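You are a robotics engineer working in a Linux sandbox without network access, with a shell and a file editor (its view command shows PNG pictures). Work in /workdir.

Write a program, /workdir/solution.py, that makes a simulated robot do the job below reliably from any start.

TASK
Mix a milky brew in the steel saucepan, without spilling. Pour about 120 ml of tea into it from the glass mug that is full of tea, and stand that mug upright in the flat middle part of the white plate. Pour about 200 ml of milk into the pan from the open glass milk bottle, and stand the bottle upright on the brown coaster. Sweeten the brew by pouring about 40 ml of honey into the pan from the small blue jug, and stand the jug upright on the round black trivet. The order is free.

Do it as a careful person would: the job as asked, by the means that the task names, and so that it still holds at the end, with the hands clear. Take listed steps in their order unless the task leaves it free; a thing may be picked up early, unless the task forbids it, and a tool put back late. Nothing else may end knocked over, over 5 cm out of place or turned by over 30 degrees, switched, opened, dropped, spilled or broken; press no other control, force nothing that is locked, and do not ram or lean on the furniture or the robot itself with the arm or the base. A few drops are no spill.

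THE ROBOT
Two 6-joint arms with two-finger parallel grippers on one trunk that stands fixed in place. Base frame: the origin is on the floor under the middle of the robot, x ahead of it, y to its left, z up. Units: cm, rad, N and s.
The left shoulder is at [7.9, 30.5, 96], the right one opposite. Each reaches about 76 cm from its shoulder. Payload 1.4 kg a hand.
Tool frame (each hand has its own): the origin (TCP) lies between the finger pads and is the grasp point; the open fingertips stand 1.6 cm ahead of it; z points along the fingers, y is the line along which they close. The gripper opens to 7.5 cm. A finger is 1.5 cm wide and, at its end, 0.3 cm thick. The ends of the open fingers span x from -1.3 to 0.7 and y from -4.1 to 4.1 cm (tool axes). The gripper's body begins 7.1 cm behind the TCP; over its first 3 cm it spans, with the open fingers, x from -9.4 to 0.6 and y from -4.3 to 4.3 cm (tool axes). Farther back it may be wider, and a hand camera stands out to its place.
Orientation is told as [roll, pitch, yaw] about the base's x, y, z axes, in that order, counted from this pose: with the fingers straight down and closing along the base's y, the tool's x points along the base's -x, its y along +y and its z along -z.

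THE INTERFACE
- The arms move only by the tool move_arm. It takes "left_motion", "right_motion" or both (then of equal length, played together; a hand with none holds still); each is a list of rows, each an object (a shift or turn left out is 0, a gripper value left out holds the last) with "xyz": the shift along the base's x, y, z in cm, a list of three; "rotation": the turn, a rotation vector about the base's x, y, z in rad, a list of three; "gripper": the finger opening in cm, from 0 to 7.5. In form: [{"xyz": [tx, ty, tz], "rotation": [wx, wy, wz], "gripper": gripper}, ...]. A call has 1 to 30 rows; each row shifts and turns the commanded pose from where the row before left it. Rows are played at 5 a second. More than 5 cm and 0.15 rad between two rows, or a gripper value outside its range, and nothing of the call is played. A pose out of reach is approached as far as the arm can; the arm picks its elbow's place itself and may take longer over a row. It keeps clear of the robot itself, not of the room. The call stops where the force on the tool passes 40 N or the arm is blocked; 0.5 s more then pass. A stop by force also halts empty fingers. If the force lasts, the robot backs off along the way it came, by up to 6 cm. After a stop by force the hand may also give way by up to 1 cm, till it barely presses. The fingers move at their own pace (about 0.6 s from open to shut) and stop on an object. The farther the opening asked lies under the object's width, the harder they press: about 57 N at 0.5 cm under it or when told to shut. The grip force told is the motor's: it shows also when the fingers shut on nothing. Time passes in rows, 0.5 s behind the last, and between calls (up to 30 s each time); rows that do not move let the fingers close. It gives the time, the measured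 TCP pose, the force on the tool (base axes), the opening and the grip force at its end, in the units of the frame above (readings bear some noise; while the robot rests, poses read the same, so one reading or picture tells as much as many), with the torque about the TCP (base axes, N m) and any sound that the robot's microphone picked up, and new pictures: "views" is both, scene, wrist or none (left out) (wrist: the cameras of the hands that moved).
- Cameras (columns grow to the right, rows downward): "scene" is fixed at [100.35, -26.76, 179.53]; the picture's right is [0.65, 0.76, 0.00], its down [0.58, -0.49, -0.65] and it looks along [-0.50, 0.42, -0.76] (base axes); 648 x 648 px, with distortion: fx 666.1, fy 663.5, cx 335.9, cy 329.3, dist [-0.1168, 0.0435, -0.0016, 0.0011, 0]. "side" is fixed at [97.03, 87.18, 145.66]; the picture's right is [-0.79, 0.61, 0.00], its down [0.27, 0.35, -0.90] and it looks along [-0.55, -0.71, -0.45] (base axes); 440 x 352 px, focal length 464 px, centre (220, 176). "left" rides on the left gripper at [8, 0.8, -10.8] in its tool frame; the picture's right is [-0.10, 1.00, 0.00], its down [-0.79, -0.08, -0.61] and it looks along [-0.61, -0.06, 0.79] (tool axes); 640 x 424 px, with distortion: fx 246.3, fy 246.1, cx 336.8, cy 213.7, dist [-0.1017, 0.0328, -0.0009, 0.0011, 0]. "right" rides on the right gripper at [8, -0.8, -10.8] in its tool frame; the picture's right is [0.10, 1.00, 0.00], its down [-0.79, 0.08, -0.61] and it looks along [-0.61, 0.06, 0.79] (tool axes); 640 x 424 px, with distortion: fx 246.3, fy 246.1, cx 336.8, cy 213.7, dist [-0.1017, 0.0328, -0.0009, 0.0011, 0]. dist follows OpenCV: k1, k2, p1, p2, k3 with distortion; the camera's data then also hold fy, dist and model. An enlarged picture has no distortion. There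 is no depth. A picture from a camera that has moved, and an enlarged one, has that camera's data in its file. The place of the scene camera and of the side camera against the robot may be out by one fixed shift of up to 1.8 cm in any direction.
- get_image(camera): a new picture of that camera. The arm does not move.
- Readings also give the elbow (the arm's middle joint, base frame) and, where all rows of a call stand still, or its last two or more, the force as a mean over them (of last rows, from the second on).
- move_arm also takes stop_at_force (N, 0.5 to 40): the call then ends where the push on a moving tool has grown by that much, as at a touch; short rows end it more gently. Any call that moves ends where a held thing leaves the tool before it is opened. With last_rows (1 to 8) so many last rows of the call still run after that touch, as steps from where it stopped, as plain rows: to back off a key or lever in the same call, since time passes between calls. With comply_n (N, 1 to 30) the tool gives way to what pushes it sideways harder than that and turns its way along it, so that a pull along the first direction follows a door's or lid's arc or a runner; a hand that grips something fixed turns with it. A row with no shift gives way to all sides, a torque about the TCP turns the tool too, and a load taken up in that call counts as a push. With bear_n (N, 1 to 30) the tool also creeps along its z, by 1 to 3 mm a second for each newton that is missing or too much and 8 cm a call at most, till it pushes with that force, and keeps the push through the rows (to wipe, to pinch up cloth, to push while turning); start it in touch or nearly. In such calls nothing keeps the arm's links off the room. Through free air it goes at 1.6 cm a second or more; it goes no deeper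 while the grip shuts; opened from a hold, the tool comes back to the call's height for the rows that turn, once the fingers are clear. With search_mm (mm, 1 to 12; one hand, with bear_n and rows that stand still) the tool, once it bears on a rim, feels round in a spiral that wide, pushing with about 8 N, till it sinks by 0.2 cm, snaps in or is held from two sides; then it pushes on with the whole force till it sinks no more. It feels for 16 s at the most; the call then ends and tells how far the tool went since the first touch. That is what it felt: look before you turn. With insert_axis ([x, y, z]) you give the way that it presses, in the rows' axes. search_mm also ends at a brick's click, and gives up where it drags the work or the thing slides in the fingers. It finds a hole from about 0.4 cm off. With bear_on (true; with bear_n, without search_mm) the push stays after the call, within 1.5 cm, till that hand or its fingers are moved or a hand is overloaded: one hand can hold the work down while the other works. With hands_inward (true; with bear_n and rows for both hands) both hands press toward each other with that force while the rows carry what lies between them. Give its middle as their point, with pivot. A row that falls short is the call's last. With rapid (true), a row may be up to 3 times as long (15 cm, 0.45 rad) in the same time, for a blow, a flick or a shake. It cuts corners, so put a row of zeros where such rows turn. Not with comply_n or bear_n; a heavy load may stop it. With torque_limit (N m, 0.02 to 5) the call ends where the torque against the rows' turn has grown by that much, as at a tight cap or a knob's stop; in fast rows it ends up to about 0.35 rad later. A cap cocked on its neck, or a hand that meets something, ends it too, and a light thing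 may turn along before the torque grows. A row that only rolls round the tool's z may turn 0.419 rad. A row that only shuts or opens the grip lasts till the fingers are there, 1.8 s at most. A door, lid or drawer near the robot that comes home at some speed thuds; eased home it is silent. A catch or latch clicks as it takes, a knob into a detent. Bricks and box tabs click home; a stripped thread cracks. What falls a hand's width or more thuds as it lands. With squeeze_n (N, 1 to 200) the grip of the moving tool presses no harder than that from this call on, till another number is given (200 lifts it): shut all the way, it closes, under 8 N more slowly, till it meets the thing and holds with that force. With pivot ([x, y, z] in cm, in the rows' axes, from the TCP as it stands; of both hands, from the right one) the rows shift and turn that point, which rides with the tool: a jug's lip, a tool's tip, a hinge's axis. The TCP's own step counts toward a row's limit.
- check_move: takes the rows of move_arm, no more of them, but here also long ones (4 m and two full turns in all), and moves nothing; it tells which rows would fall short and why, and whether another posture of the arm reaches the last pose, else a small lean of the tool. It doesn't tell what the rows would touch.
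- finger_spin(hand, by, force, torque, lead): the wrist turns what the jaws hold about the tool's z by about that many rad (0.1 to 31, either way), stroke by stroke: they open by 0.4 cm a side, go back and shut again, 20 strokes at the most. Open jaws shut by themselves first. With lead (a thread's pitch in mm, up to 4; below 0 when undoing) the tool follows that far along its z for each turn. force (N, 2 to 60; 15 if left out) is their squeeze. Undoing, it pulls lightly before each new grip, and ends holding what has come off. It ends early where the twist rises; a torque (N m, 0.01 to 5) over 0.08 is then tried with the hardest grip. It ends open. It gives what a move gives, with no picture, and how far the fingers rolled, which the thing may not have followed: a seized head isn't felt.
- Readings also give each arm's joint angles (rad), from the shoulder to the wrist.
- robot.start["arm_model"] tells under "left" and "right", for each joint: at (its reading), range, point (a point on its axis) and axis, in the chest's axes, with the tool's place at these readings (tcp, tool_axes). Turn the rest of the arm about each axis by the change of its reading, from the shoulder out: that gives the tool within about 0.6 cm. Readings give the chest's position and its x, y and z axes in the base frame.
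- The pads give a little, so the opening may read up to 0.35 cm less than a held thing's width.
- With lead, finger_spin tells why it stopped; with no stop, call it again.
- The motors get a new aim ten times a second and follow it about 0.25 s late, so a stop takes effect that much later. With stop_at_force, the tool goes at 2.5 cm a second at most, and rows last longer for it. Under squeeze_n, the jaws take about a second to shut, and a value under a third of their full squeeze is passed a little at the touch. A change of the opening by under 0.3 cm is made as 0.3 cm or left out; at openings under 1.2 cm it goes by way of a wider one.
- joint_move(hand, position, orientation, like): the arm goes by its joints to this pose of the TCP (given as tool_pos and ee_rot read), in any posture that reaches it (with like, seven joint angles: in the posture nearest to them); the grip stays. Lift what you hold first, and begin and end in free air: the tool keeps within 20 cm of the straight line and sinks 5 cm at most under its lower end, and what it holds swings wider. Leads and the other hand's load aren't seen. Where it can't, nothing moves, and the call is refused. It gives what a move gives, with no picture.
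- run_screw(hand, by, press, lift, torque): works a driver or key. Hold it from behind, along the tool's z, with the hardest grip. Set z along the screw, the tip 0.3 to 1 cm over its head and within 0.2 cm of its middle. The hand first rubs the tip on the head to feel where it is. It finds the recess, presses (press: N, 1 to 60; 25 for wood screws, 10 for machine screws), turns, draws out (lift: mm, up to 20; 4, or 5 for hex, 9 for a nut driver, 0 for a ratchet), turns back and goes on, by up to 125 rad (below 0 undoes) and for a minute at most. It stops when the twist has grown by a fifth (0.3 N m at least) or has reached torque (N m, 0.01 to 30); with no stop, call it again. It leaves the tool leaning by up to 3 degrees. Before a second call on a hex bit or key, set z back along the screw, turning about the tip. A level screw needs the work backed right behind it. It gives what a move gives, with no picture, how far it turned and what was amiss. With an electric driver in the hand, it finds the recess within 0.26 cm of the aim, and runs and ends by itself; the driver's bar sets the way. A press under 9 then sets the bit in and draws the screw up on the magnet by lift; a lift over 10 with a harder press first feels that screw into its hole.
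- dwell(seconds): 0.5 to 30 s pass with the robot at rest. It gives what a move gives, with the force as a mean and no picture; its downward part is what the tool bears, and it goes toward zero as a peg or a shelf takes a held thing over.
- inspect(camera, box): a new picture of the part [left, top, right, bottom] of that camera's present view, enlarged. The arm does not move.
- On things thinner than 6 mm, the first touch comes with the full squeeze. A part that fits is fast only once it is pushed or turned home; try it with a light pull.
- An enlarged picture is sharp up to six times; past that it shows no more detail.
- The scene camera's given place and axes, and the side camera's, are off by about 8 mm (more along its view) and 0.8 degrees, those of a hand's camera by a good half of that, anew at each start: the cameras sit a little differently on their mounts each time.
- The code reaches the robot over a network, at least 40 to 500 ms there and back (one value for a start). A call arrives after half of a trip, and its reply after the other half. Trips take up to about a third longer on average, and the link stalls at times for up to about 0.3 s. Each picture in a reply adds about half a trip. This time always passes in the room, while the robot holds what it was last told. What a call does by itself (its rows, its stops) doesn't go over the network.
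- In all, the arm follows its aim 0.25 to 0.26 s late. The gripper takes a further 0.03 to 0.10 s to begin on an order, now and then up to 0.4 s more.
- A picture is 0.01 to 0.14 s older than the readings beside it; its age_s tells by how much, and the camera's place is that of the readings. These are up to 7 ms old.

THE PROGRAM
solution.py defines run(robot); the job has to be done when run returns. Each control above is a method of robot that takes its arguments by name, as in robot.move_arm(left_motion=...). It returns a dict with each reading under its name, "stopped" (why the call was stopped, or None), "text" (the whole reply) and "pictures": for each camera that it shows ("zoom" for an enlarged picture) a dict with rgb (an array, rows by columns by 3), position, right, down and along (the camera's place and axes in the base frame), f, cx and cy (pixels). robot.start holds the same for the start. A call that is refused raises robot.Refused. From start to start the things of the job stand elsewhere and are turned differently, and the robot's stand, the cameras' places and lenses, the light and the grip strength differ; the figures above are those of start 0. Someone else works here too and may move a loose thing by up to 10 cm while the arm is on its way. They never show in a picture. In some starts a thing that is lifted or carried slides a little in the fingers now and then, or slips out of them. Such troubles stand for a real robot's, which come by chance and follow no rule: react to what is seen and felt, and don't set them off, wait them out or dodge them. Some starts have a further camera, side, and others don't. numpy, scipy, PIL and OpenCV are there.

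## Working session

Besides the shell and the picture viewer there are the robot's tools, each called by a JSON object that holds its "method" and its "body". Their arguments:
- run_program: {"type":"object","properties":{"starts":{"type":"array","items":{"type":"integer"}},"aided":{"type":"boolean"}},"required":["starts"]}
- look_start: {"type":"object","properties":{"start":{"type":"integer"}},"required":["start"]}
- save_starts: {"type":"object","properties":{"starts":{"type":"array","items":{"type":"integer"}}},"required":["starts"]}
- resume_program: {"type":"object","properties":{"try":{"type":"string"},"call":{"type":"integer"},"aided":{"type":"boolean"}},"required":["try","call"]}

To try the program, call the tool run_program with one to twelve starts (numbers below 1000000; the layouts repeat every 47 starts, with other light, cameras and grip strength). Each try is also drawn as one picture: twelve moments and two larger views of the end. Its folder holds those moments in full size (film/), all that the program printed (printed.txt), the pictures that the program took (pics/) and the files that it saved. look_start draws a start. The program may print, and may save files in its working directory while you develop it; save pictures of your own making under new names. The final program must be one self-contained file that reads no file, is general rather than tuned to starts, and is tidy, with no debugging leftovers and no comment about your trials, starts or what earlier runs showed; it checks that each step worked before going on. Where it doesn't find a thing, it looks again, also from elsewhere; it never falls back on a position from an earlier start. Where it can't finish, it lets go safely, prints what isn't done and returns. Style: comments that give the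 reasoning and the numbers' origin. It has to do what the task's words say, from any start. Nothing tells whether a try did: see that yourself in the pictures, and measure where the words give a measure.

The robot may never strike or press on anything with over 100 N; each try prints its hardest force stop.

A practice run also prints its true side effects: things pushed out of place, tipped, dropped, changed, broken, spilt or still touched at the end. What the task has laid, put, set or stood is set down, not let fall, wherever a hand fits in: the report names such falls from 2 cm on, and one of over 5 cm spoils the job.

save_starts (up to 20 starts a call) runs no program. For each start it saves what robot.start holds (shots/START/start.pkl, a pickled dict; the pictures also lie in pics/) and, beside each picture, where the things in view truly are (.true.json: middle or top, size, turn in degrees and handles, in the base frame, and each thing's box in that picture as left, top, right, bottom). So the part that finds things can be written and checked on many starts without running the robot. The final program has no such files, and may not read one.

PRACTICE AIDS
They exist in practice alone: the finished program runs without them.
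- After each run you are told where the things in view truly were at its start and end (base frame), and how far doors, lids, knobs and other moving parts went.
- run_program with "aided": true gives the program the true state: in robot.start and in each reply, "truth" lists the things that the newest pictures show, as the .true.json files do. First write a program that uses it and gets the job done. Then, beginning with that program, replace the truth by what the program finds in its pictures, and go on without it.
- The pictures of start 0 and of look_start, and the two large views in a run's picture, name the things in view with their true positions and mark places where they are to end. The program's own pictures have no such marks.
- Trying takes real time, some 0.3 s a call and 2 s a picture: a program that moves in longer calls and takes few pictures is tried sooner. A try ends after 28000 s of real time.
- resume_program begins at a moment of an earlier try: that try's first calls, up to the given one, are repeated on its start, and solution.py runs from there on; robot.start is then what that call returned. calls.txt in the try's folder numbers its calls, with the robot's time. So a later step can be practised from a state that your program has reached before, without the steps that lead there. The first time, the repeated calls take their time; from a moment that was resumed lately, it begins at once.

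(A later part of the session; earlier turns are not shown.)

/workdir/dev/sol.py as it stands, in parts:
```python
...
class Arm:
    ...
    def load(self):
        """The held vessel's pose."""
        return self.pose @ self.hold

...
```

```bash
cd /workdir/src; sed -n 165,268p c_shapes.py; cat d_vision.py
```

```text
    def spout_bulge(self, azimuth):
        out, angle = self.spout or (0, 1)
        return out * np.exp(-(wrap(azimuth - np.pi) / angle) ** 2)


SHAPES = {
    "mug": Shape(
        wall=[(0.3, 3.2), (3, 3.18), (5, 3.22), (8, 3.42), (10, 3.68), (11.9, 4.0)],
        rings=[(11.95, 3.86, 0.14, "all"), (0.3, 2.9, 0.3, "near"), (0.6, 3.05, 0.0, "near")], glass=True,
        patch=[(2, 1.8), (4, 1.8), (6, 1.8)], colour=[(-0.65, 0.07, -0.02), (0.25, 0.14, 0.05)],
        handle=[(3.9, 9.4), (5.4, 9.45), (6.0, 9.0), (5.8, 7.3), (4.95, 5.5), (3.5, 4.7)], girth=(0.4, 0.6),
        inside=[(0.6, 2.9), (3, 2.92), (5, 2.96), (8, 3.16), (10, 3.42), (12.1, 3.75)]),
    "bottle": Shape(
        wall=[(0.8, 3.6), (8, 3.6), (10.1, 3.38), (13.2, 2.62), (16.3, 1.88), (18.6, 1.85)],
        rings=[(18.6, 1.65, 0.2, "all"), (17.1, 1.9, 0.12, "near"), (0.7, 2.9, 0.7, "near")],
        labels=[(0.0, 75 * DEG, 1.22, 8.0), (np.pi, 63 * DEG, 1.53, 6.91), (np.pi, 55 * DEG, 1.68, 6.33)],
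        glass=True, patch=[(9.0, 1.2), (9.7, 2.0)], colour=[(0.42, -0.15, 0.04), (0.2, 0.09, 0.04)],
        inside=[(0.6, 3.0), (1.2, 3.35), (8, 3.35), (10.1, 3.13), (13.2, 2.37), (16.3, 1.6), (18.8, 1.5)]),
    "jug": Shape(
        wall=[(0.4, 2.8), (1.5, 3.3), (3.4, 3.75), (5.5, 3.42), (7.75, 2.98), (9.7, 3.08)],
        rings=[(9.8, 2.92, 0.17, "all"), (0.4, 2.35, 0.4, "near")], spout=(0.85, 0.42),
        patch=[(1.5, 2.2), (3, 2.8), (5, 2.2)], colour=[(-0.55, -0.62, -0.08), (0.45, 0.17, 0.06)],
        handle=[(3.3, 8.25), (4.6, 8.7), (6.2, 8.1), (7.08, 6.4), (6.5, 4.5), (5.2, 3.1), (4, 2.6)], girth=(0.43, 0.62),
        inside=[(0.5, 2.5), (1.5, 2.97), (3.4, 3.42), (5.5, 3.1), (7.75, 2.66), (10, 2.78)]),
    "pan": Shape(
        wall=[(1.0, 8.2), (2, 8.5), (4, 8.65), (8.2, 8.8)], rings=[(8.6, 9.33, 0.07, "all"), (8.3, 9.0, -0.3, "all")],
        patch=[(8, 4), (8, 7)], colour=[(-0.25, -0.16, 0.02), (0.5, 0.09, 0.04)],
        handle=[(9.3, 7.5), (13.3, 8.7), (16, 9.6), (20, 10.6), (27, 11.5)], girth=(0.85, 1.2)),
    "plate": Shape(
        wall=[(0, 6), (1.7, 10)], rings=[(1.75, 9.85, 0.15, "all")], flat=True,
        patch=[(1.2, 6), (1.5, 8.5)], colour=[(0.29, -0.08, -0.01), (0.14, 0.07, 0.04)]),
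    "coaster": Shape(
        wall=[(0, 5), (0.6, 5)], rings=[(0.5, 4.9, 0.1, "far"), (0.1, 4.9, 0.1, "near")], flat=True,
        patch=[(0.6, 2.5), (0.6, 4)], colour=[(-0.06, 0.33, 0.07), (0.25, 0.09, 0.04)]),
    "trivet": Shape(
        wall=[(0, 8.5), (1.8, 8.5)], rings=[(1.4, 8.1, 0.4, "all")], flat=True,
        patch=[(1.7, 5), (1.7, 6.5), (1.7, 7.7)], colour=[(-0.42, -0.12, -0.01), (0.22, 0.08, 0.04)]),
}


class Grip(NamedTuple):
    """A way to grip a vessel across its axis."""
    height: float
    short: float    # how far the grasp point stays short of the axis
    pitches: tuple  # of the fingers below the level, degrees
    handles: tuple  # angles from the fingers' direction round to the vessel's handle, degrees
    ways: tuple     # (back, up) from where the open hand may come, and to where it may leave
    pours: tuple = ()  # angles from the fingers' direction round to the lip; empty if it can't pour
    width: float = 6.5   # of what lies between the pads
    loose: float = 5.6   # an opening under this tells that the vessel has slid too far to go on
    amiss: tuple = ()    # (from, to, forward, up): fingers that shut to such an opening should be moved so
    drop: float = 0.0    # the way in ends with so many cm straight down
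    tells: tuple = ((0, -9, 0),)  # (opening, short, height): the least `short` and `height` that an opening goes with

    def mended(self, hold, opening):
        """The vessel's pose in the tool frame, slid as far as the opening tells that it must have."""
        tool, (openings, shorts, heights) = hold.inverse(), np.transpose(self.tells)
        back = -unit(tool.R[:, 2] * [1, 1, 0])
        lack = np.interp(opening, openings, shorts) - tool.p @ back, np.interp(opening, openings, heights) - tool.p[2]
        return tool.shifted(np.maximum(lack, 0) @ [back, UP]).inverse()


class Job(NamedTuple):
    liquid: str
    millilitres: float
    mat: str
    seat: float      # height at which the vessel stands on its mat
    leeway: float    # how far from the mat's middle it may be put
    empty: float     # the vessel's own weight, N
    density: float   # N per ml
    usual: float     # about how much it holds at first, ml
    dry: float       # up to this tilt nothing runs out of it, degrees
    steepest: float  # the largest tilt that the pour may need, degrees
    throw: float     # how far the stream may have arced beyond the lip when it passes the pan's rim
    grips: tuple

    def weight(self, volume=None):
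        return self.empty + self.density * (self.usual if volume is None else volume)


# Mug and bottle pour to the side of the fingers: the wrist rolls, which costs no reach, and the
# weight bears on the pads instead of twisting between them.
SIDEWAYS = (90, -90, 72, -72, 58, -58)
JOBS = {
    # The jug's handle is in the way of such a grip. It is taken from above with its spout toward the
    # hand's camera, which then looks into it, and pours by raising the fingers. So steep a hand
    # doesn't reach far, so the jug is taken anew by a flat grip on its neck for the trivet.
    "jug": Job("honey", 40, "trivet", 1.8, 4.5, 2.2, 0.0139, 112, 50, 97, 0.5, (
        Grip(8.9, 0.85, (80, 74), (0, 12, -12), ((1.0, 5.5), (7.0, 2.0)), (180,), 6.1, amiss=(6.17, 7.0, 0.0, 0.45)),
        Grip(8.5, 0.0, (70, 55), (0, 30, -30, 180, 150, -150), ((2.5, 6.0),)),
        Grip(8.4, 0.5, (10, 18, 26), (0, 25, -25, 180, 160, -160), ((9.0, 3.0), (7.0, 6.0), (3.0, 7.0))))),
    # The mug's rim is wider than the hand opens, so the hand passes under it, with the handle between
    # the fingers or away from them. It stops short of the axis, or the handle would meet the palm.
    "mug": Job("tea", 120, "plate", 0.8, 0.0, 2.2, 0.0098, 205, 39, 80, 2.5, (
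        Grip(6.0, 0.5, (26, 30), (180, 170, -170, 160, -160, 0, 20, -20, 40, -40), ((8.5, 2.0), (7.5, 0.5)), SIDEWAYS,
             6.9, 6.75, (6.0, 6.9, 0.25, 0.3), tells=((6.45, 1.5, 0), (7.05, 0.5, 0), (7.5, -0.3, 0))),)),
    # The bottle would slide and swing in a grip on its tapering shoulder, so it is held by its body, at
    # its centre of gravity. That is within 0.3 cm of the hand's opening: the fingers come down over the taper.
    "bottle": Job("milk", 200, "coaster", 0.6, 0.0, 3.8, 0.0101, 337, 39, 94, 2.5, (
        Grip(7.0, 0.6, (24, 26), tuple(range(-170, 181, 10)), ((9.0, 3.0), (7.5, 1.0)), SIDEWAYS,
             6.9, 6.5, drop=3.8, tells=((5.0, -9, 13.7), (6.45, -9, 10.7), (6.7, -9, 9.2), (6.8, -9, 0))),)),
}


# ---------------------------------------------------------------- pictures

class View:
    """A picture with its camera. `mend` corrects the camera's given pose."""

    def __init__(self, picture, mend=None):
        axes = np.array([picture["right"], picture["down"], picture["along"]], float).T
        self.camera = Pose(np.array(picture["position"], float), axes)
        if mend is not None:
            self.camera = mend @ self.camera
        self.eye = self.camera.p
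        self.rgb = picture["rgb"]
        self.focal = np.array([picture["f"], picture.get("fy", picture["f"])])
        self.centre = np.array([picture["cx"], picture["cy"]]) - 0.5
        self.dist = picture.get("dist")
        self.size = np.array(self.rgb.shape[1::-1])
        self.screens = np.zeros((0, 4))  # balls (x, y, z, radius) that may hide things
        self.white = np.zeros(3)         # the tone that colours are counted from
        self._tones, self._edges = {}, {}

    def box_round(self, points):
        """The box, of the picture's own proportions and inside it, that holds the points."""
        pixels = self.project(points)
        low, high = np.maximum(pixels.min(0), 0), np.minimum(pixels.max(0), self.size)
        half = self.size * np.clip(((high - low) / self.size).max(), 1 / 6, 1) / 2  # sharp up to six times
        middle = np.clip((low + high) / 2, half, self.size - half)
        return [int(v) for v in np.r_[middle - half, middle + half]]

    def project(self, points):
        d = (points - self.eye) @ self.camera.R
        xy = d[..., :2] / np.maximum(d[..., 2:], 1e-3)
        if self.dist is not None:
            k1, k2, p1, p2 = self.dist[:4]
            x, y = xy[..., 0], xy[..., 1]
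            r2 = np.minimum(x * x + y * y, 4)
            gain = 1 + k1 * r2 + k2 * r2 * r2
            xy = np.stack([x * gain + 2 * p1 * x * y + p2 * (r2 + 2 * x * x),
                           y * gain + p1 * (r2 + 2 * y * y) + 2 * p2 * x * y], -1)
        return xy * self.focal + self.centre

    def rays(self, pixels):
        """The directions in which those pixels (n, 2) look."""
        xy = (pixels - self.centre) / self.focal
        if self.dist is not None:
            xy = cv2.undistortPoints(xy[:, None], np.eye(3), np.array(self.dist, float))[:, 0]
        return unit(np.c_[xy, np.ones(len(xy))]) @ self.camera.R.T

    def scale(self, point):
        """Pixels to the cm at that point."""
        return self.focal[0] / max((point - self.eye) @ self.camera.R[:, 2], 1)

    def frames(self, pixels):
        return ((pixels > 2) & (pixels < self.size - 3)).all(-1)

    def sees(self, points):
        return self.frames(self.project(points)) & (sight_gap(self.eye, points, self.screens) > 0)

    def tone(self, blur):
        """The smoothed picture in log units, where shade and colour cast are mere offsets."""
        blur = round(blur * 4) / 4
        if blur not in self._tones:
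            self._tones[blur] = cv2.GaussianBlur(np.log(self.rgb.astype(np.float32) + 15), (0, 0), blur)
        return self._tones[blur]

    def colour(self, points, blur=1.0):
        """Brightness, redness (against blue) and greenness at the points, counted from `white`."""
        tone = sample(self.tone(blur), self.project(points)) - self.white
        return tone @ np.array([[1 / 3, 1, -0.5], [1 / 3, 0, 1], [1 / 3, -1, -0.5]])

    def edges(self, blur):
        """Per pixel (cos, sin) of twice the edge normal's angle, times the edge's distinctness.
        Summed along an outline, edges that follow it add up and clutter cancels."""
        blur = round(blur * 2) / 2
        if blur not in self._edges:
            fine = max(0.75, blur / 2)
            gy, gx = (fine * slope for slope in np.gradient(self.tone(fine), axis=(0, 1)))
            xx, yy, xy = (gx * gx).sum(-1), (gy * gy).sum(-1), (gx * gy).sum(-1)
            field = np.dstack([xx - yy, 2 * xy]) / (xx + yy + FAINT ** 2)[..., None]
            self._edges[blur] = cv2.GaussianBlur(field, (0, 0), max(0.5, 0.7 * blur))
        return self._edges[blur]

    def normals(self, points, tangents):
        """The pixels of an outline, and its normals there."""
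        pixels = self.project(points)
        along = unit(self.project(points + 0.02 * tangents) - pixels)
        return pixels, along[..., ::-1] * [1, -1]

    def edge_profile(self, pixels, normals, offsets, blur):
        """How distinct (0 to 1) an edge is at each offset along each normal."""
        step = offsets[1] - offsets[0]
        across = np.r_[offsets[0] - step, offsets, offsets[-1] + step][:, None] * normals[:, None, None]
        along = np.array([-2, 0, 2])[:, None, None] * blur * (normals[:, ::-1] * [-1, 1])[:, None, None]
        grid = pixels[:, None, None] + along + across
        tone = sample(self.tone(blur), grid).mean(1)
        slope = np.linalg.norm(tone[:, 2:] - tone[:, :-2], axis=-1) / (2 * step) * blur
        return slope ** 2 / (slope ** 2 + FAINT ** 2) * self.frames(grid[:, 1, 1:-1])


FAINT = 0.045  # slope of the tone (per blur width) that counts as half an edge; grain stays below it


def sample(image, pixels):
    flat = pixels.reshape(-1, 2).astype(np.float32)
    padded = np.resize(flat, (len(flat) // 1024 + 1, 1024, 2))
    values = cv2.remap(image, padded, None, cv2.INTER_LINEAR, borderMode=cv2.BORDER_REPLICATE)
    return values.reshape(-1, image.shape[2])[:len(flat)].reshape(pixels.shape[:-1] + image.shape[2:])


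def sight_gap(eye, points, balls):
    """By how much the lines of sight to the points miss the balls (..., n, 4)."""
    rays, to_balls = points - eye, balls[..., :3] - eye
    length = np.linalg.norm(rays, axis=-1, keepdims=True)
    along = (rays / length) @ np.swapaxes(to_balls, -1, -2)
    nearest = np.clip(along, 0, length)
    miss = np.sqrt(np.maximum((to_balls ** 2).sum(-1)[..., None, :] - 2 * along * nearest + nearest ** 2, 0))
    return (miss - balls[..., None, :, 3]).min(-1, initial=99.0)


def seen_outline(view, shape, pose, **parts):
    """The shape's outline as the view would show it, in the base frame."""
    points, tangents = shape.outline((view.eye - pose.p) @ pose.R, **parts)
    return pose.carry(points), tangents @ pose.R.T


def match(view, points, tangents, shifts, slack):
    """How well the outline follows edges at each shift, allowing it to be `slack` cm off."""
    _, normals = view.normals(points, tangents)
    double = np.c_[normals[:, 0] ** 2 - normals[:, 1] ** 2, 2 * normals[:, 0] * normals[:, 1]]
    pixels = view.project(points + shifts[:, None])
    field = sample(view.edges(np.clip(slack * view.scale(points.mean(0)), 1, 10)), pixels)
    return ((field * double).sum(-1) * view.frames(pixels)).mean(-1)


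def fit(view, shape, pose, spread, reach):
    """Draws the shape's outline onto the picture's edges, from at most `reach` cm off.
    `spread` is how far the pose may be wrong (three shifts, three turns).
    Gives the pose and the share of its visible outline that lies on edges."""
    middle = np.array([0, 0, shape.height / 2])
    stiffness, moved = 1 / (np.array(spread, float) + 1e-5) ** 2, np.zeros(6)
    scale = view.scale(pose.carry(middle)[0])
    for width in np.geomspace(reach * scale / 2, min(reach * scale / 2, max(0.05 * scale, 1.25)), 7):
        points, tangents = seen_outline(view, shape, pose)
        seen = view.sees(points)
        if seen.sum() < max(10, 0.2 * len(seen)):
            return pose, 0.0
        points, centre = points[seen], pose.carry(middle)[0]
        pixels, normals = view.normals(points, tangents[seen])
        slopes = np.stack([((view.project(points + 0.01 * e) - pixels) * normals).sum(1) / 0.01 for e in np.eye(3)], -1)
        slopes = np.hstack([slopes, np.cross(points - centre, slopes)])
        blur = float(np.clip(width / 3, 0.75, 3))
        offsets = np.arange(-3 * width, 3 * width + 1e-6, max(0.6 * blur, width / 8))
        profile, step = view.edge_profile(pixels, normals, offsets, blur), np.zeros(6)
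        # Each point is drawn to the mean of the edges near it, the harder the more distinct they are.
        for narrowing in np.linspace(1, 0.58, 8):
            window = np.exp(-0.5 * ((offsets - (slopes @ step)[:, None]) / (width * narrowing)) ** 2)
            mass = (profile * window).sum(1)
            aims = (profile * window) @ offsets / (mass + 1e-9)
            weights = mass / (mass + 0.15 * window.sum(1) + 1e-9) / (2 * width ** 2)
            step = np.linalg.solve(slopes.T @ (weights[:, None] * slopes) + np.diag(stiffness),
                                   slopes.T @ (weights * aims) - stiffness * moved)
        moved += step
        R = turn(step[3:]) @ pose.R
        pose = Pose(centre + step[:3] - R @ middle, R)
    return pose, float(np.mean([np.interp(at, offsets, row) for at, row in zip(slopes @ step, profile)]))


def peaks(shifts, scores, count, apart):
    """Indices of the best scores, no two of them closer than `apart`."""
    scores, found = scores.copy(), []
    while len(found) < count and np.isfinite(scores.max()):
        found.append(scores.argmax())
        scores[np.linalg.norm(shifts - shifts[found[-1]], axis=1) < apart] = -np.inf
    return found


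def likeness(view, shape, points):
    """How well (0 to 1) the colour at each point suits the shape."""
    usual, spread = shape.colour
    off = (((view.colour(points, 1.5) - usual) / spread) ** 2).sum(-1)
    return view.frames(view.project(points)) / (1 + (off / 4) ** 2)


def on_edges(view, shape, pose, details=True):
    """How well (up to 1) the outline lies on edges; 0 if too little of it shows."""
    points, tangents = seen_outline(view, shape, pose, details=details)
    seen = view.sees(points)
    return float(match(view, points[seen], tangents[seen], np.zeros((1, 3)), 0.06)[0]) if seen.mean() > 0.25 else 0.0


def label_contrast(view, shape, pose, shifts, inset):
    """At each shift, how well (up to 1) the labels' borders are blue inside and not blue outside."""
    inner, outer = pose.carry(shape.label_borders(inset))
    seen = view.sees(inner) & (((outer - pose.p) * [1, 1, 0] * unit(view.eye - outer)).sum(1) > 0.25 * shape.width)
    redder = view.colour(outer[seen] + shifts[:, None], 0.75) - view.colour(inner[seen] + shifts[:, None], 0.75)
    return np.tanh(redder[..., 1] / 0.3).sum(1) / (seen.sum() + 2)


def judge(view, shape, pose):
    """How sure it is that the thing is there: outline (up to 1) and colour (up to 0.4).
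    The bottle's glass is faint and its milk may be gone, so its labels count instead."""
    patch = pose.carry(shape.patch)
    plain = view.sees(patch)
    colour = likeness(view, shape, patch[plain]).mean() if plain.any() else 0.5
    if shape.labels:
        contrast = label_contrast(view, shape, pose, np.zeros((1, 3)), max(0.12, 1.2 / view.scale(pose.p)))[0]
        colour = 0.25 + 0.5 * colour + 1.5 * contrast
    return on_edges(view, shape, pose, not shape.glass) + 0.4 * colour


def shown(view, shape, pose):
    """The share of the thing's outline that nothing hides."""
    return view.sees(seen_outline(view, shape, pose)[0]).mean()


def label_scores(view, shape, pose, turns):
    """How well the blue of the labels is where it should be with the bottle turned by each of `turns`.
    The front label has blue in every column; the back one is white with a blue border."""
    angles = np.arange(0, 2 * np.pi, 2 * DEG)
    points = pose.carry(heading(angles) * shape.width + np.linspace(2.6, 5.4, 8)[:, None, None] * UP)
    seen = view.sees(points) & ((heading(angles) @ pose.R.T * unit(view.eye - points)).sum(-1) > 0.25)
    blue = np.clip((-0.55 - np.sort(view.colour(points)[..., 1], axis=0)[1]) / 0.15, -1, 1) * seen.mean(0)
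    expected = np.interp(np.abs(wrap(angles - turns[:, None])) / DEG, [72, 78, 114, 120, 122, 128], [1, -1, -1, 1, 1, -1])
    return expected @ blue / 75


def turn_scores(view, shape, pose, turns):
    """How well the handle lies on edges with the thing turned by each of `turns` about its axis."""
    if shape.labels:
        return label_scores(view, shape, pose, turns)
    scores = np.zeros(len(turns))
    core = np.array([(0, 0, z, shape.radius(z)) for z in np.arange(2, shape.height - 1)])
    for i, angle in enumerate(turns):
        turned = pose @ upright(np.zeros(3), angle)
        points, tangents = seen_outline(view, shape, turned, body=False)
        seen = view.sees(points)
        if shape.glass:  # before the glass itself, its streaks would pass for a handle
            seen &= sight_gap(view.eye, view.eye + 2 * (points - view.eye), placed(core, pose)) > 0.1
        if seen.any():
            scores[i] = match(view, points[seen], tangents[seen], np.zeros((1, 3)), 0.15)[0] * seen.sum() / 40
        if not shape.glass:
            scores[i] += 0.4 * likeness(view, shape, turned.carry(np.insert(shape.handle[5:15], 1, 0, axis=1))).mean()
    return scores


def all_round(shape):
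    """Turns about the axis that move the thing's outermost point by 0.3 cm each."""
    return np.arange(0, 2 * np.pi, 0.3 / np.hypot(*shape.balls[:, :2].T).max())


def faced(view, shape, pose):
    """The pose turned about its axis so that its details are where the picture has them."""
    if shape.flat:
        return pose
    turns = all_round(shape)
    return pose @ upright(np.zeros(3), turns[turn_scores(view, shape, pose, turns).argmax()])


def candidates(view, shape, tiles, shifts, slack, count, others=None):
    """The likeliest poses of the thing, best first. Each of the poses `tiles` is tried at all
    `shifts`, which must be small enough to leave the outline much the same.
    Places that one of the things `others` takes up are left out."""
    places, scores, axes = [], [], []
    for tile in tiles:
        patch = tile.carry(shape.patch)
        # Some of the patch may be hidden, so its better half counts.
        colours = np.sort(likeness(view, shape, patch + shifts[:, None]))[:, len(patch) // 2:].mean(-1)
        likely = colours >= 0.4 * colours.max() + 1e-3
        for name, pose in (others or {}).items():
            likely &= np.linalg.norm((tile.p + shifts - pose.p)[:, :2], axis=1) > SHAPES[name].width + shape.width - 3
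        if likely.any():
            points, tangents = seen_outline(view, shape, tile, details=False)
            seen = view.sees(points) | (len(tiles) > 1)
            if seen.any():
                scores.append(match(view, points[seen], tangents[seen], shifts[likely], slack) + 0.3 * colours[likely])
                places.append(tile.p + shifts[likely])
                axes += [tile.R] * likely.sum()
    if not places:
        return []
    places, scores = np.vstack(places), np.concatenate(scores)
    return [Pose(places[i], axes[i]) for i in peaks(places, scores, count, 4 * slack)]


def locate(view, shape, guess, across, tilt, turned=False):
    """Finds the thing near a guess that is up to `across` cm and about `tilt` rad off, and may be
    `turned` any way about its axis. Gives its pose and judge's verdict."""
    sight = middle_of(shape, guess) - view.eye
    distance, along = np.linalg.norm(sight), unit(sight)
    side = unit(np.cross(along, view.camera.R[:, 1]))
    step = max(0.15, across / 10)
    shifts = grid(span(across, step), span(across, step), span(min(across, 0.1 * distance), 0.05 * distance))
    shifts = shifts @ np.array([side, np.cross(along, side), along])
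    best = guess, 0.0
    for pose in candidates(view, shape, [guess], shifts, 0.8 * step, 3):
        pose = faced(view, shape, pose) if turned else pose
        pose, _ = fit(view, shape, pose, [min(across, 1.0)] * 3 + [tilt, tilt, 0.15], 0.15 + 1.2 * step + 3 * tilt)
        best = max(best, (pose, judge(view, shape, pose)), key=lambda pair: pair[1])
    return best


def follow(view, shape, guess, shifts, spread, details=True):
    """Finds the thing at one of small `shifts` from where it was; the least shift wins a tie."""
    points, tangents = seen_outline(view, shape, guess, details=details)
    seen = view.sees(points)
    if not seen.any():
        return guess, 0.0
    scores = match(view, points[seen], tangents[seen], shifts, 0.08) - 0.04 * np.linalg.norm(shifts, axis=1)
    pose, _ = fit(view, shape, guess.shifted(shifts[scores.argmax()]), spread, 0.2 + 4 * max(spread[3:5]))
    return pose, judge(view, shape, pose)


def by_labels(view, shape, guess, reach, turns, tilt):
    """Finds the bottle up to `reach` cm, `turns` rad about its axis and about `tilt` rad from a guess.
    Its glass is faint, so the borders of its labels count most: blue inside, and not blue outside."""
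    pose = guess
    for step in np.geomspace(reach / 7, 0.05, 2 + (reach > 1)):
        along = unit(pose.p + 4.5 * pose.R[:, 2] - view.eye)  # to the labels' middle
        side = unit(np.cross(along, pose.R[:, 2]))
        shifts = grid(span(reach, step), span(reach, step), span(1.5 * reach, 3 * step)) @ np.array([side, np.cross(side, along), along])
        tried = []
        for angle in span(turns, 1.3 * step / shape.width):
            turned = pose @ upright(np.zeros(3), angle)
            points, tangents = seen_outline(view, shape, turned, details=False)
            plain = view.sees(points) & (np.arange(len(points)) % 2 == 0)
            if plain.any():
                scores = label_contrast(view, shape, turned, shifts, 0.7 * step + 0.04) - 0.02 * np.linalg.norm(shifts, axis=1)
                scores += 0.7 * match(view, points[plain], tangents[plain], shifts, 0.8 * step)
                tried.append((scores.max(), turned.shifted(shifts[scores.argmax()])))
        if not tried:
            return guess, 0.0
        sure, pose = max(tried, key=lambda pair: pair[0])
        pose, _ = fit(view, shape, pose, [0.3] * 3 + [tilt, tilt, 0.05], 0.25 + step)
        reach, turns = 1.5 * step, 2 * step / shape.width
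    return pose, sure - 0.2  # so that it compares with judge's verdict


def pinpoint(view, shape, guess, across, tilt, turned=False):
    """As locate, but the bottle is also sought by its labels: its outline alone may slip along its axis."""
    pose, sure = locate(view, shape, guess, across, tilt, turned)
    if not shape.labels:
        return pose, sure
    poses = [pose] + [by_labels(view, shape, start, reach, 10 * DEG, tilt)[0] for start, reach in [(pose, 0.8), (guess, across)]]
    return max(((pose, judge(view, shape, pose)) for pose in poses), key=lambda pair: pair[1])


def plumb(view):
    """The turn that sets the camera level, or None if the picture doesn't tell that to 0.7 degrees.
    Most straight edges of a kitchen run along the base's axes."""
    grey = np.clip(70 * (view.tone(0.75).mean(-1) - 2.7), 0, 255).astype(np.uint8)
    found = cv2.createLineSegmentDetector(cv2.LSD_REFINE_NONE, 1.0, 0.6, 1.0).detect(grey)[0]
    if found is None:
        return None
    starts, ends = found.reshape(-1, 2, 2).swapaxes(0, 1)
    a, b, length = view.rays(starts), view.rays(ends), np.linalg.norm(ends - starts, axis=1)
    good = (length > 12) & (sight_gap(view.eye, view.eye + 30 * unit(a + b), view.screens) > 0.3)
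    normals, middles, length = unit(np.cross(a, b))[good], unit(a + b)[good], length[good]
    errors = grid(span(8, 0.35), span(8, 0.35), span(2.5, 0.5)) * DEG
    axes = turn(errors)
    askew = ((normals @ axes) ** 2 / np.maximum(1 - (middles @ axes) ** 2, 0.05)).min(-1)
    # An edge's ends are good to a quarter pixel, and 25 pixels of edge count as one observation.
    evidence = np.exp(-0.5 * askew / ((0.3 * DEG) ** 2 + (0.25 / length) ** 2)) @ np.minimum(length, 80) / 25
    evidence -= 0.5 * ((errors / DEG / [3.5, 3.5, 1]) ** 2).sum(1)
    weights = np.exp(evidence - evidence.max())
    mean = np.average(errors, 0, weights) * [1, 1, 0]
    return turn(-mean) if np.average(((errors - mean)[:, :2] ** 2).sum(1), 0, weights) < (0.7 * DEG) ** 2 else None


def middle_of(shape, pose):
    return pose.p + pose.R[..., 2] * shape.height / 2


def at_height(view, point, height):
    """The point slid along the line of sight to that height: a picture tells distance poorly."""
    return view.eye + (point - view.eye) * (height - view.eye[2]) / (point[2] - view.eye[2])


def aside(view, point, other):
    """How far apart two points are across the line of sight."""
    return np.linalg.norm(np.cross(point - other, unit(other - view.eye)))


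def stood(view, shape, pose, height):
    """The seen pose made upright and brought to the height that the thing stands at."""
    middle = at_height(view, middle_of(shape, pose), height + shape.height / 2)
    return upright(np.r_[middle[:2], height], azimuth_of(pose.R[:, 0]))


def resect(view, seen, things):
    """Where a hand's camera truly is among the things, from the directions in which it saw them.
    Gives the turn that mends its axes, and the shift from its given place to that among the things."""
    bearings = unit(np.array([middle_of(SHAPES[name], pose) - view.eye for name, pose in seen.items()]))
    places = np.array([middle_of(SHAPES[name], things[name]) - view.eye for name in seen])

    def misfit(x):  # in units of what each may be off: bearings 0.4 deg, the hand 4 deg, the map 3 cm, height 0.5 cm
        off = (bearings @ turn(x[:3]).T - unit(places - x[3:])) / 0.007
        return np.r_[off.ravel(), x[:3] / 0.07, x[3:] / [3.0, 3.0, 0.5]]

    x = least_squares(misfit, np.zeros(6), loss="cauchy", f_scale=1.5, x_scale=[0.02] * 3 + [1] * 3).x
    return turn(x[:3]), x[3:]


def worktop_tone(view):
    """The median tone of the worktop, which is mostly bare."""
    points = grid(np.arange(42, 80, 2.0), np.arange(-40, 50, 2.0), [COUNTER])
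    return np.median(sample(view.tone(1), view.project(points[view.sees(points)])), 0)


class Fingers:
    """The outline of the open fingers as their hand's camera sees it (tool frame)."""
    height = 0.0
    LOWER_EDGE = spline([(0.7, 3.98, 1.22), (0.7, 4.19, -0.08), (0.7, 4.55, -1.78), (0.7, 5.31, -3.58), (0.7, 6.0, -5.28)], 22)
    UPPER_EDGE = spline([(-0.68, 3.75, 1.22), (-1.83, 3.75, -0.08), (-2.79, 3.75, -1.38), (-3.57, 3.75, -2.58)], 14)

    def outline(self, eye):
        edges = [edge * [1, side, 1] for edge in (self.LOWER_EDGE, self.UPPER_EDGE) for side in (-1, 1)]
        return np.vstack(edges), unit(np.vstack([np.gradient(edge, axis=0) for edge in edges]))


def mount_error(view, tool):
    """The correction (tool frame) that makes the hand's camera see the fingers where they are."""
    shifts = grid(*[span(1.5, 0.1)] * 3)
    scores = match(view, *seen_outline(view, Fingers(), tool), shifts, 0.08) - 0.02 * (shifts ** 2).sum(1)
    seen, _ = fit(view, Fingers(), tool.shifted(shifts[scores.argmax()]), [0.4] * 3 + [0.005] * 3, 0.15)
    return seen.inverse() @ tool
```

```bash
cd /workdir/dev; cat t48.py; cat t60.py; grep -n "blocked" ../runs/031_start51/out.txt | cut -c1-260; grep -c blocked ../runs/0*/out.txt | grep -v ":0"
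```

```text
import sys,pickle,glob,numpy as np
from sol import *
np.set_printoptions(precision=2,suppress=True,linewidth=200)
def rd(r,h): return Pose(np.array(r[h+'_tool_pos'],float),Rotation.from_euler("xyz", r[f"{h}_ee_rot"]).as_matrix() @ np.diag([-1.0, 1.0, -1.0]))
rowsout=[]
for run in sorted(glob.glob('/workdir/runs/0[23][0-9]_start*')):
    if int(run.split('/')[-1][:3])<26: continue
    try: LOG,V=pickle.load(open(f'{run}/log.pkl','rb'))
    except Exception: continue
    s=int(run.split('start')[-1])
    st=pickle.load(open(f'/workdir/shots/{s}/start.pkl','rb'))
    cmd={h:rd(st,h) for h in SIDE};prev=dict(cmd);ok={h:True for h in SIDE}
    for i,(k,kw,r) in enumerate(LOG):
        if k!='move_arm': continue
        h='left' if 'left_motion' in kw else 'right'
        rows=kw[h+'_motion'];c=cmd[h];c0=c
        n=len(rows)
        if r['stopped'] and 'row' in r['stopped']: n=int(r['stopped'].split('row ')[1].split()[0])
        for x in rows[:n]:
            c=Pose(c.p+x.get('xyz',[0,0,0]),turn(np.array(x.get('rotation',[0,0,0]),float))@c.R)
        now=rd(r,h)
        ref=prev[h] if r['stopped'] else now
        d,w=gap_between(ref,c)
        dq=joint_angles(h,c)-joint_angles(h,ref)
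        rowsout.append((run.split('/')[-1],i+1,n,len(rows),bool(r['stopped']) and 'blocked' in r['stopped'],np.linalg.norm(d),np.linalg.norm(w)/DEG,dq/DEG,ok[h],np.linalg.norm(c.p-c0.p),np.linalg.norm(gap_between(c0,c)[1])/DEG,joint_angles(h,c),r[h+'_grip_width']))
        cmd[h]=c;prev[h]=now
        if r['stopped'] or 'out of reach' in r['text']: cmd[h]=now;ok[h]=False
pickle.dump(rowsout,open('/tmp/t48.pkl','wb'))
for x in rowsout:
    if x[4]: print(*x[:4],'gap %.1f cm %.1f deg'%x[5:7],x[7],x[8],'moved %.1f %.1f'%x[9:11],x[11],x[12])
free=[x for x in rowsout if not x[4] and x[8]]
print(len(free))
for key in (5,6):
    for x in sorted(free,key=lambda x:-x[key])[:8]: print('  free',*x[:4],'gap %.1f cm %.1f deg'%x[5:7],x[7],'moved %.1f %.1f'%x[9:11])
from show import *
def rd(r,h): return Pose(np.array(r[h+'_tool_pos'],float),Rotation.from_euler("xyz", r[f"{h}_ee_rot"]).as_matrix() @ np.diag([-1.0, 1.0, -1.0]))
r=sys.argv[1];L,V=logs(r);st=pickle.load(open(f"/workdir/shots/{r.split('start')[1]}/start.pkl",'rb'))
C={h:rd(st,h) for h in SIDE};lo,hi=map(int,sys.argv[2:4]);np.set_printoptions(precision=1)
for i,(k,kw,rep) in enumerate(L,1):
    if k!='move_arm': continue
    h='left' if 'left_motion' in kw else 'right';c=C[h]
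    for row in kw[h+'_motion']: c=Pose(c.p+row.get('xyz',0),turn(row.get('rotation',[0,0,0]))@c.R)
    R=rd(rep,h);q=joint_angles(h,R)/DEG;qc=joint_angles(h,c)/DEG;s,t=gap_between(R,c)
    if lo<=i<=hi: print(i,h[0],len(kw[h+'_motion']),'p',R.p,'q',q,'cmd-q',qc-q,'gap %.1f cm %.1f deg'%(np.linalg.norm(s),np.linalg.norm(t)/DEG),'room %.1f'%posture(h,c)[0],'BLOCK' if rep['stopped'] else '')
    C[h]=R if rep['stopped'] else c
147:   #158 t=240.9 right n=4 [ 43.95  28.83 100.67] F [ 0.1  1.4 -1.7] w 6.09 56.8 stopped in row 4 (right hand): the arm was blocked; the commanded pose is now the measured one stops so far: 1 stopped in row 4 (right hand): the arm was blocked; the commanded
148:Trouble: stopped in row 4 (right hand): the arm was blocked; the commanded pose is now the measured one
153:   #162 t=245.5 right n=6 [ 43.98  28.95 100.54] F [ 1.5  0.8 -1.2] w 6.09 57.2 stopped in row 6 (right hand): the arm was blocked; the commanded pose is now the measured one stops so far: 2 stopped in row 6 (right hand): the arm was blocked; the commanded
154:Trouble: stopped in row 6 (right hand): the arm was blocked; the commanded pose is now the measured one
158:   #164 t=248.0 right n=6 [44.12 29.07 99.97] F [-0.7 -1.3 -0.5] w 6.09 57.0 stopped in row 6 (right hand): the arm was blocked; the commanded pose is now the measured one stops so far: 3 stopped in row 6 (right hand): the arm was blocked; the commanded po
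159:Trouble: stopped in row 6 (right hand): the arm was blocked; the commanded pose is now the measured one
214:   #212 t=334.0 right n=7 [ 43.94  28.54 100.49] F [-1.5 -2.1 -0.5] w 6.12 56.9 stopped in row 7 (right hand): the arm was blocked; the commanded pose is now the measured one stops so far: 4 stopped in row 7 (right hand): the arm was blocked; the commanded
215:Trouble: stopped in row 7 (right hand): the arm was blocked; the commanded pose is now the measured one
../runs/012_start7/out.txt:2
../runs/013_start7/out.txt:129
../runs/016_start7/out.txt:16
../runs/018_start7/out.txt:6
../runs/025_start4/out.txt:2
../runs/027_start1/out.txt:2
../runs/027_start10/out.txt:2
../runs/028_start17/out.txt:2
../runs/030_start18/out.txt:2
../runs/030_start30/out.txt:11
../runs/031_start51/out.txt:8
```

```bash
cd /workdir/dev; export OMP_NUM_THREADS=1 OPENBLAS_NUM_THREADS=1; python3 t60.py 031_start51 148 170; python3 t60.py 031_start51 205 216; sed -n 138,162p ../runs/031_start51/out.txt | cut -c1-160; python3 - <<'E'
import pickle
L,V=pickle.load(open('/workdir/runs/031_start51/log.pkl','rb'))
for i in (157,158,161,162,164,212):
    k,kw,r=L[i-1]
    print(i,k,kw.get('right_motion'))
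    if k=='move_arm': print('   ',r['right_joint angles'])
print(L[157][2]['text'])
E
```

```text
148 r 9 p [ 44.6  29.3 100.6] q [ 48.4  62.2  41.9  -5.  -40.7  -6.9] cmd-q [ 0.1 -1.8 -0.2 -5.  -0.6  0.1] gap 4.1 cm 6.9 deg room 2.3 
149 r 8 p [ 44.6  29.1 105. ] q [ 48.4  62.5  31.9   4.  -40.7  -7. ] cmd-q [ 0.2 -0.6 -2.1 -3.5 -0.6  0.2] gap 3.6 cm 6.2 deg room 0.8 
152 r 10 p [ 44.4  29.4 102.4] q [57.2 51.8 54.7 -5.8  0.6  0. ] cmd-q [ 0.2 -2.9 -1.  -5.2  0.3  0.4] gap 6.4 cm 9.1 deg room 4.7 
154 r 5 p [ 44.3  29.4 103.1] q [57.4 51.1 54.8 -5.9  1.2  0.5] cmd-q [ 0.1 -3.2 -0.9 -5.1 -0.   0.2] gap 6.7 cm 9.3 deg room 4.7 
158 r 4 p [ 44.   28.8 100.7] q [57.4 52.  54.1 -0.8  1.   0.5] cmd-q [ 0.1 -3.6 -2.  -8.9  0.2  0.2] gap 9.7 cm 14.5 deg room 4.3 BLOCK
160 r 6 p [ 44.2  29.1 101.2] q [57.4 51.9 54.9 -3.9  1.1  0.5] cmd-q [-0.  -2.1  0.1 -1.5 -0.3  0. ] gap 3.0 cm 3.5 deg room 5.0 
162 r 6 p [ 44.   28.9 100.5] q [57.3 52.6 53.   0.1  0.8  0.7] cmd-q [ 0.  -3.9  1.  -6.2 -0.3 -0.1] gap 6.3 cm 9.2 deg room 4.7 BLOCK
164 r 6 p [ 44.1  29.1 100. ] q [57.3 52.7 54.8 -2.8  0.6  0.6] cmd-q [ 0.1 -2.9  0.3 -2.6  0.2 -0.1] gap 4.3 cm 5.3 deg room 5.0 BLOCK
166 r 10 p [ 44.2  24.7 100.2] q [ 46.2  52.7  52.6   5.1 -42.  -14.5] cmd-q [ 0.1 -1.  -1.2 -0.8 -0.6 -2. ] gap 2.3 cm 4.6 deg room 4.1 
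168 r 7 p [ 44.5  25.2 103.2] q [ 45.7  53.1  49.    2.9 -44.2 -10.3] cmd-q [ 0.  -1.3 -0.2 -1.9 -0.7 -1.7] gap 2.3 cm 4.8 deg room 3.6 
206 r 5 p [ 44.2  28.5 100.2] q [ 48.3  58.5  49.9  -9.2 -41.6 -10.5] cmd-q [ 0.2 -0.9  1.2  2.5  1.  -3. ] gap 0.9 cm 2.6 deg room 4.1 
207 r 9 p [ 43.9  27.7 100.8] q [ 48.2  58.2  44.2   3.2 -40.7 -11.3] cmd-q [ 0.2 -1.7 -0.1 -1.7  0.2 -2.2] gap 2.6 cm 5.2 deg room 2.7 
210 r 10 p [ 44.1  28.9 100.7] q [56.9 51.3 57.5 -6.1 -1.1 -0.9] cmd-q [ 0.2 -2.5  0.2 -1.9  0.7 -0. ] gap 3.6 cm 4.3 deg room 5.6 
212 r 7 p [ 43.9  28.5 100.5] q [57.  50.8 57.4 -3.7 -0.3 -0.8] cmd-q [ 0.2 -3.5 -0.8 -5.3  0.3  0.1] gap 7.0 cm 9.7 deg room 5.3 BLOCK
214 r 6 p [ 43.9  28.5 101. ] q [57.  51.2 54.5 -0.1 -0.5 -0.8] cmd-q [ 0.1 -0.9 -1.5 -2.5 -0.1  0.1] gap 3.4 cm 4.9 deg room 4.5 
216 r 7 p [ 44.2  29.3 103.6] q [57.1 51.6 51.2 -1.  -0.5 -0.7] cmd-q [ 0.1 -1.6 -0.4 -3.6 -0.2  0.1] gap 3.7 cm 5.6 deg room 4.0 
put jug [45.46 28.56 90.  ] 0.57
travel (-0.5, 3.0, 1.0) 1
   #152 t=236.6 right n=10 [ 44.42  29.38 102.36] F [ 5.3  8.  -2.2] w 6.09 57.0 
   #154 t=238.4 right n=5 [ 44.31  29.37 103.08] F [ 4.   6.2 -4.5] w 6.09 56.9 
hold jug [-0.16 -0.04  0.19] [ 0.38 -2.07 -0.39] [0.75 0.68] 6.09
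plumb held None
load scene [-0.23 -0.34 -1.1 ] [0.79 0.27] [-0.01  0.21] 0.74
load side [-0.37  0.46 -0.91] [1.39 1.31] [-0.01  0.21] 1.1
load shift [-0.09 -0.09 -0.49]
   #158 t=240.9 right n=4 [ 43.95  28.83 100.67] F [ 0.1  1.4 -1.7] w 6.09 56.8 stopped in row 4 (right hand): the arm was blocked; the commanded pose is now th
Trouble: stopped in row 4 (right hand): the arm was blocked; the commanded pose is now the measured one
hold jug [-0.16 -0.04  0.19] [ 0.38 -2.07 -0.39] [0.67 0.66] 6.09
put jug [45.46 28.56 90.  ] 0.65
travel (0.0, 0.4, 5.2) 1
   #160 t=243.0 right n=6 [ 44.2   29.12 101.23] F [-2.  -3.8 -5.2] w 6.09 57.0  stops so far: 1
   #162 t=245.5 right n=6 [ 43.98  28.95 100.54] F [ 1.5  0.8 -1.2] w 6.09 57.2 stopped in row 6 (right hand): the arm was blocked; the commanded pose is now th
Trouble: stopped in row 6 (right hand): the arm was blocked; the commanded pose is now the measured one
hold jug [-0.16 -0.04  0.19] [ 0.38 -2.07 -0.39] [0.68 0.67] 6.09
put jug [45.46 28.56 90.  ] 0.65
travel (0.0, 0.3, 5.1) 1
   #164 t=248.0 right n=6 [44.12 29.07 99.97] F [-0.7 -1.3 -0.5] w 6.09 57.0 stopped in row 6 (right hand): the arm was blocked; the commanded pose is now the m
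Trouble: stopped in row 6 (right hand): the arm was blocked; the commanded pose is now the measured one
hold jug [-0.16 -0.04  0.19] [ 0.38 -2.07 -0.39] [0.69 0.68] 6.09
put jug [45.46 28.56 90.  ] 0.53
travel (0.0, -0.3, 3.9) 1
157 inspect None
158 move_arm [{'xyz': [0.01, 0.01, 0.06], 'rotation': [-0.0, -0.0, -0.0]}, {'xyz': [0.03, 0.02, 0.19], 'rotation': [-0.0001, -0.0001, -0.0]}, {'xyz': [0.03, 0.02, 0.18], 'rotation': [-0.0, -0.0001, -0.0]}, {'xyz': [0.01, 0.01, 0.06], 'rotation': [-0.0001, -0.0001, -0.0001]}]
    [1.002, 0.906, 0.0, 0.946, -0.016, 1.588, 0.009]
161 get_image None
162 move_arm [{'xyz': [-0.0, 0.01, 0.14], 'rotation': [0.0025, -0.0015, 0.0003]}, {'xyz': [-0.01, 0.01, 0.44], 'rotation': [0.0075, -0.0046, 0.0008]}, {'xyz': [-0.02, 0.03, 0.72], 'rotation': [0.0125, -0.0076, 0.0014]}, {'xyz': [-0.01, 0.02, 0.72], 'rotation': [0.0125, -0.0075, 0.0014]}, {'xyz': [-0.01, 0.02, 0.44], 'rotation': [0.0074, -0.0046, 0.0009]}, {'xyz': [-0.0, 0.0, 0.14], 'rotation': [0.0025, -0.0015, 0.0002]}]
    [1.0, 0.918, 0.0, 0.925, 0.0, 1.583, 0.012]
164 move_arm [{'xyz': [0.01, 0.02, 0.21], 'rotation': [0.005, -0.0034, 0.0]}, {'xyz': [0.03, 0.04, 0.62], 'rotation': [0.015, -0.01, 0.0]}, {'xyz': [0.03, 0.06, 1.04], 'rotation': [0.0249, -0.0168, 0.0001]}, {'xyz': [0.03, 0.05, 1.04], 'rotation': [0.0248, -0.0166, 0.0]}, {'xyz': [0.01, 0.02, 0.62], 'rotation': [0.0148, -0.01, 0.0]}, {'xyz': [0.01, 0.01, 0.21], 'rotation': [0.005, -0.0033, 0.0]}]
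    [1.0, 0.92, 0.0, 0.955, -0.047, 1.583, 0.01]
212 move_arm [{'xyz': [-0.0, 0.0, 0.13], 'rotation': [0.0023, -0.0014, -0.0002]}, {'xyz': [-0.0, 0.01, 0.4], 'rotation': [0.007, -0.0042, -0.0007]}, {'xyz': [-0.0, 0.0, 0.66], 'rotation': [0.0116, -0.0071, -0.001]}, {'xyz': [-0.01, 0.01, 0.8], 'rotation': [0.0139, -0.0084, -0.0013]}, {'xyz': [0.0, 0.01, 0.66], 'rotation': [0.0116, -0.007, -0.0011]}, {'xyz': [-0.0, 0.0, 0.4], 'rotation': [0.007, -0.0042, -0.0006]}, {'xyz': [-0.0, 0.01, 0.14], 'rotation': [0.0023, -0.0015, -0.0002]}]
    [0.995, 0.887, 0.0, 1.004, -0.066, 1.567, -0.014]
time_s: 240.9
left_tool_pos: [11.41, 49.69, 101.14]
left_ee_rot: [0.028, -0.037, 1.375]
left_contact_force: [-0.1, -0.5, -0.1]
left_torque: [0.01, 0.0, 0.03]
left_grip_width: 7.5
left_grasp_force: 0.2
left_joint angles: [-1.293, -0.117, 0.0, 1.805, 1.419, 1.602, 0.08]
left_elbow: [5.71, 29.01, 122.2]
right_tool_pos: [43.95, 28.83, 100.67]
right_ee_rot: [0.014, -1.304, 0.969]
right_contact_force: [0.1, 1.4, -1.7]
right_torque: [0.02, -0.04, 0.01]
right_grip_width: 6.09
right_grasp_force: 56.8
right_joint angles: [1.002, 0.906, 0.0, 0.946, -0.016, 1.588, 0.009]
right_elbow: [18.3, -10.81, 112.3]
right joints allow a turn about the tool's z of: [1.92, -1.92]
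chest position: [0.01, 0.0, 96.0]
chest axes: [[1.0, 0.0, 0.0], [0.0, 1.0, 0.0], [0.0, 0.0, 1.0]]
stops so far: 1
stopped in row 4 (right hand): the arm was blocked; the commanded pose is now the measured one
```

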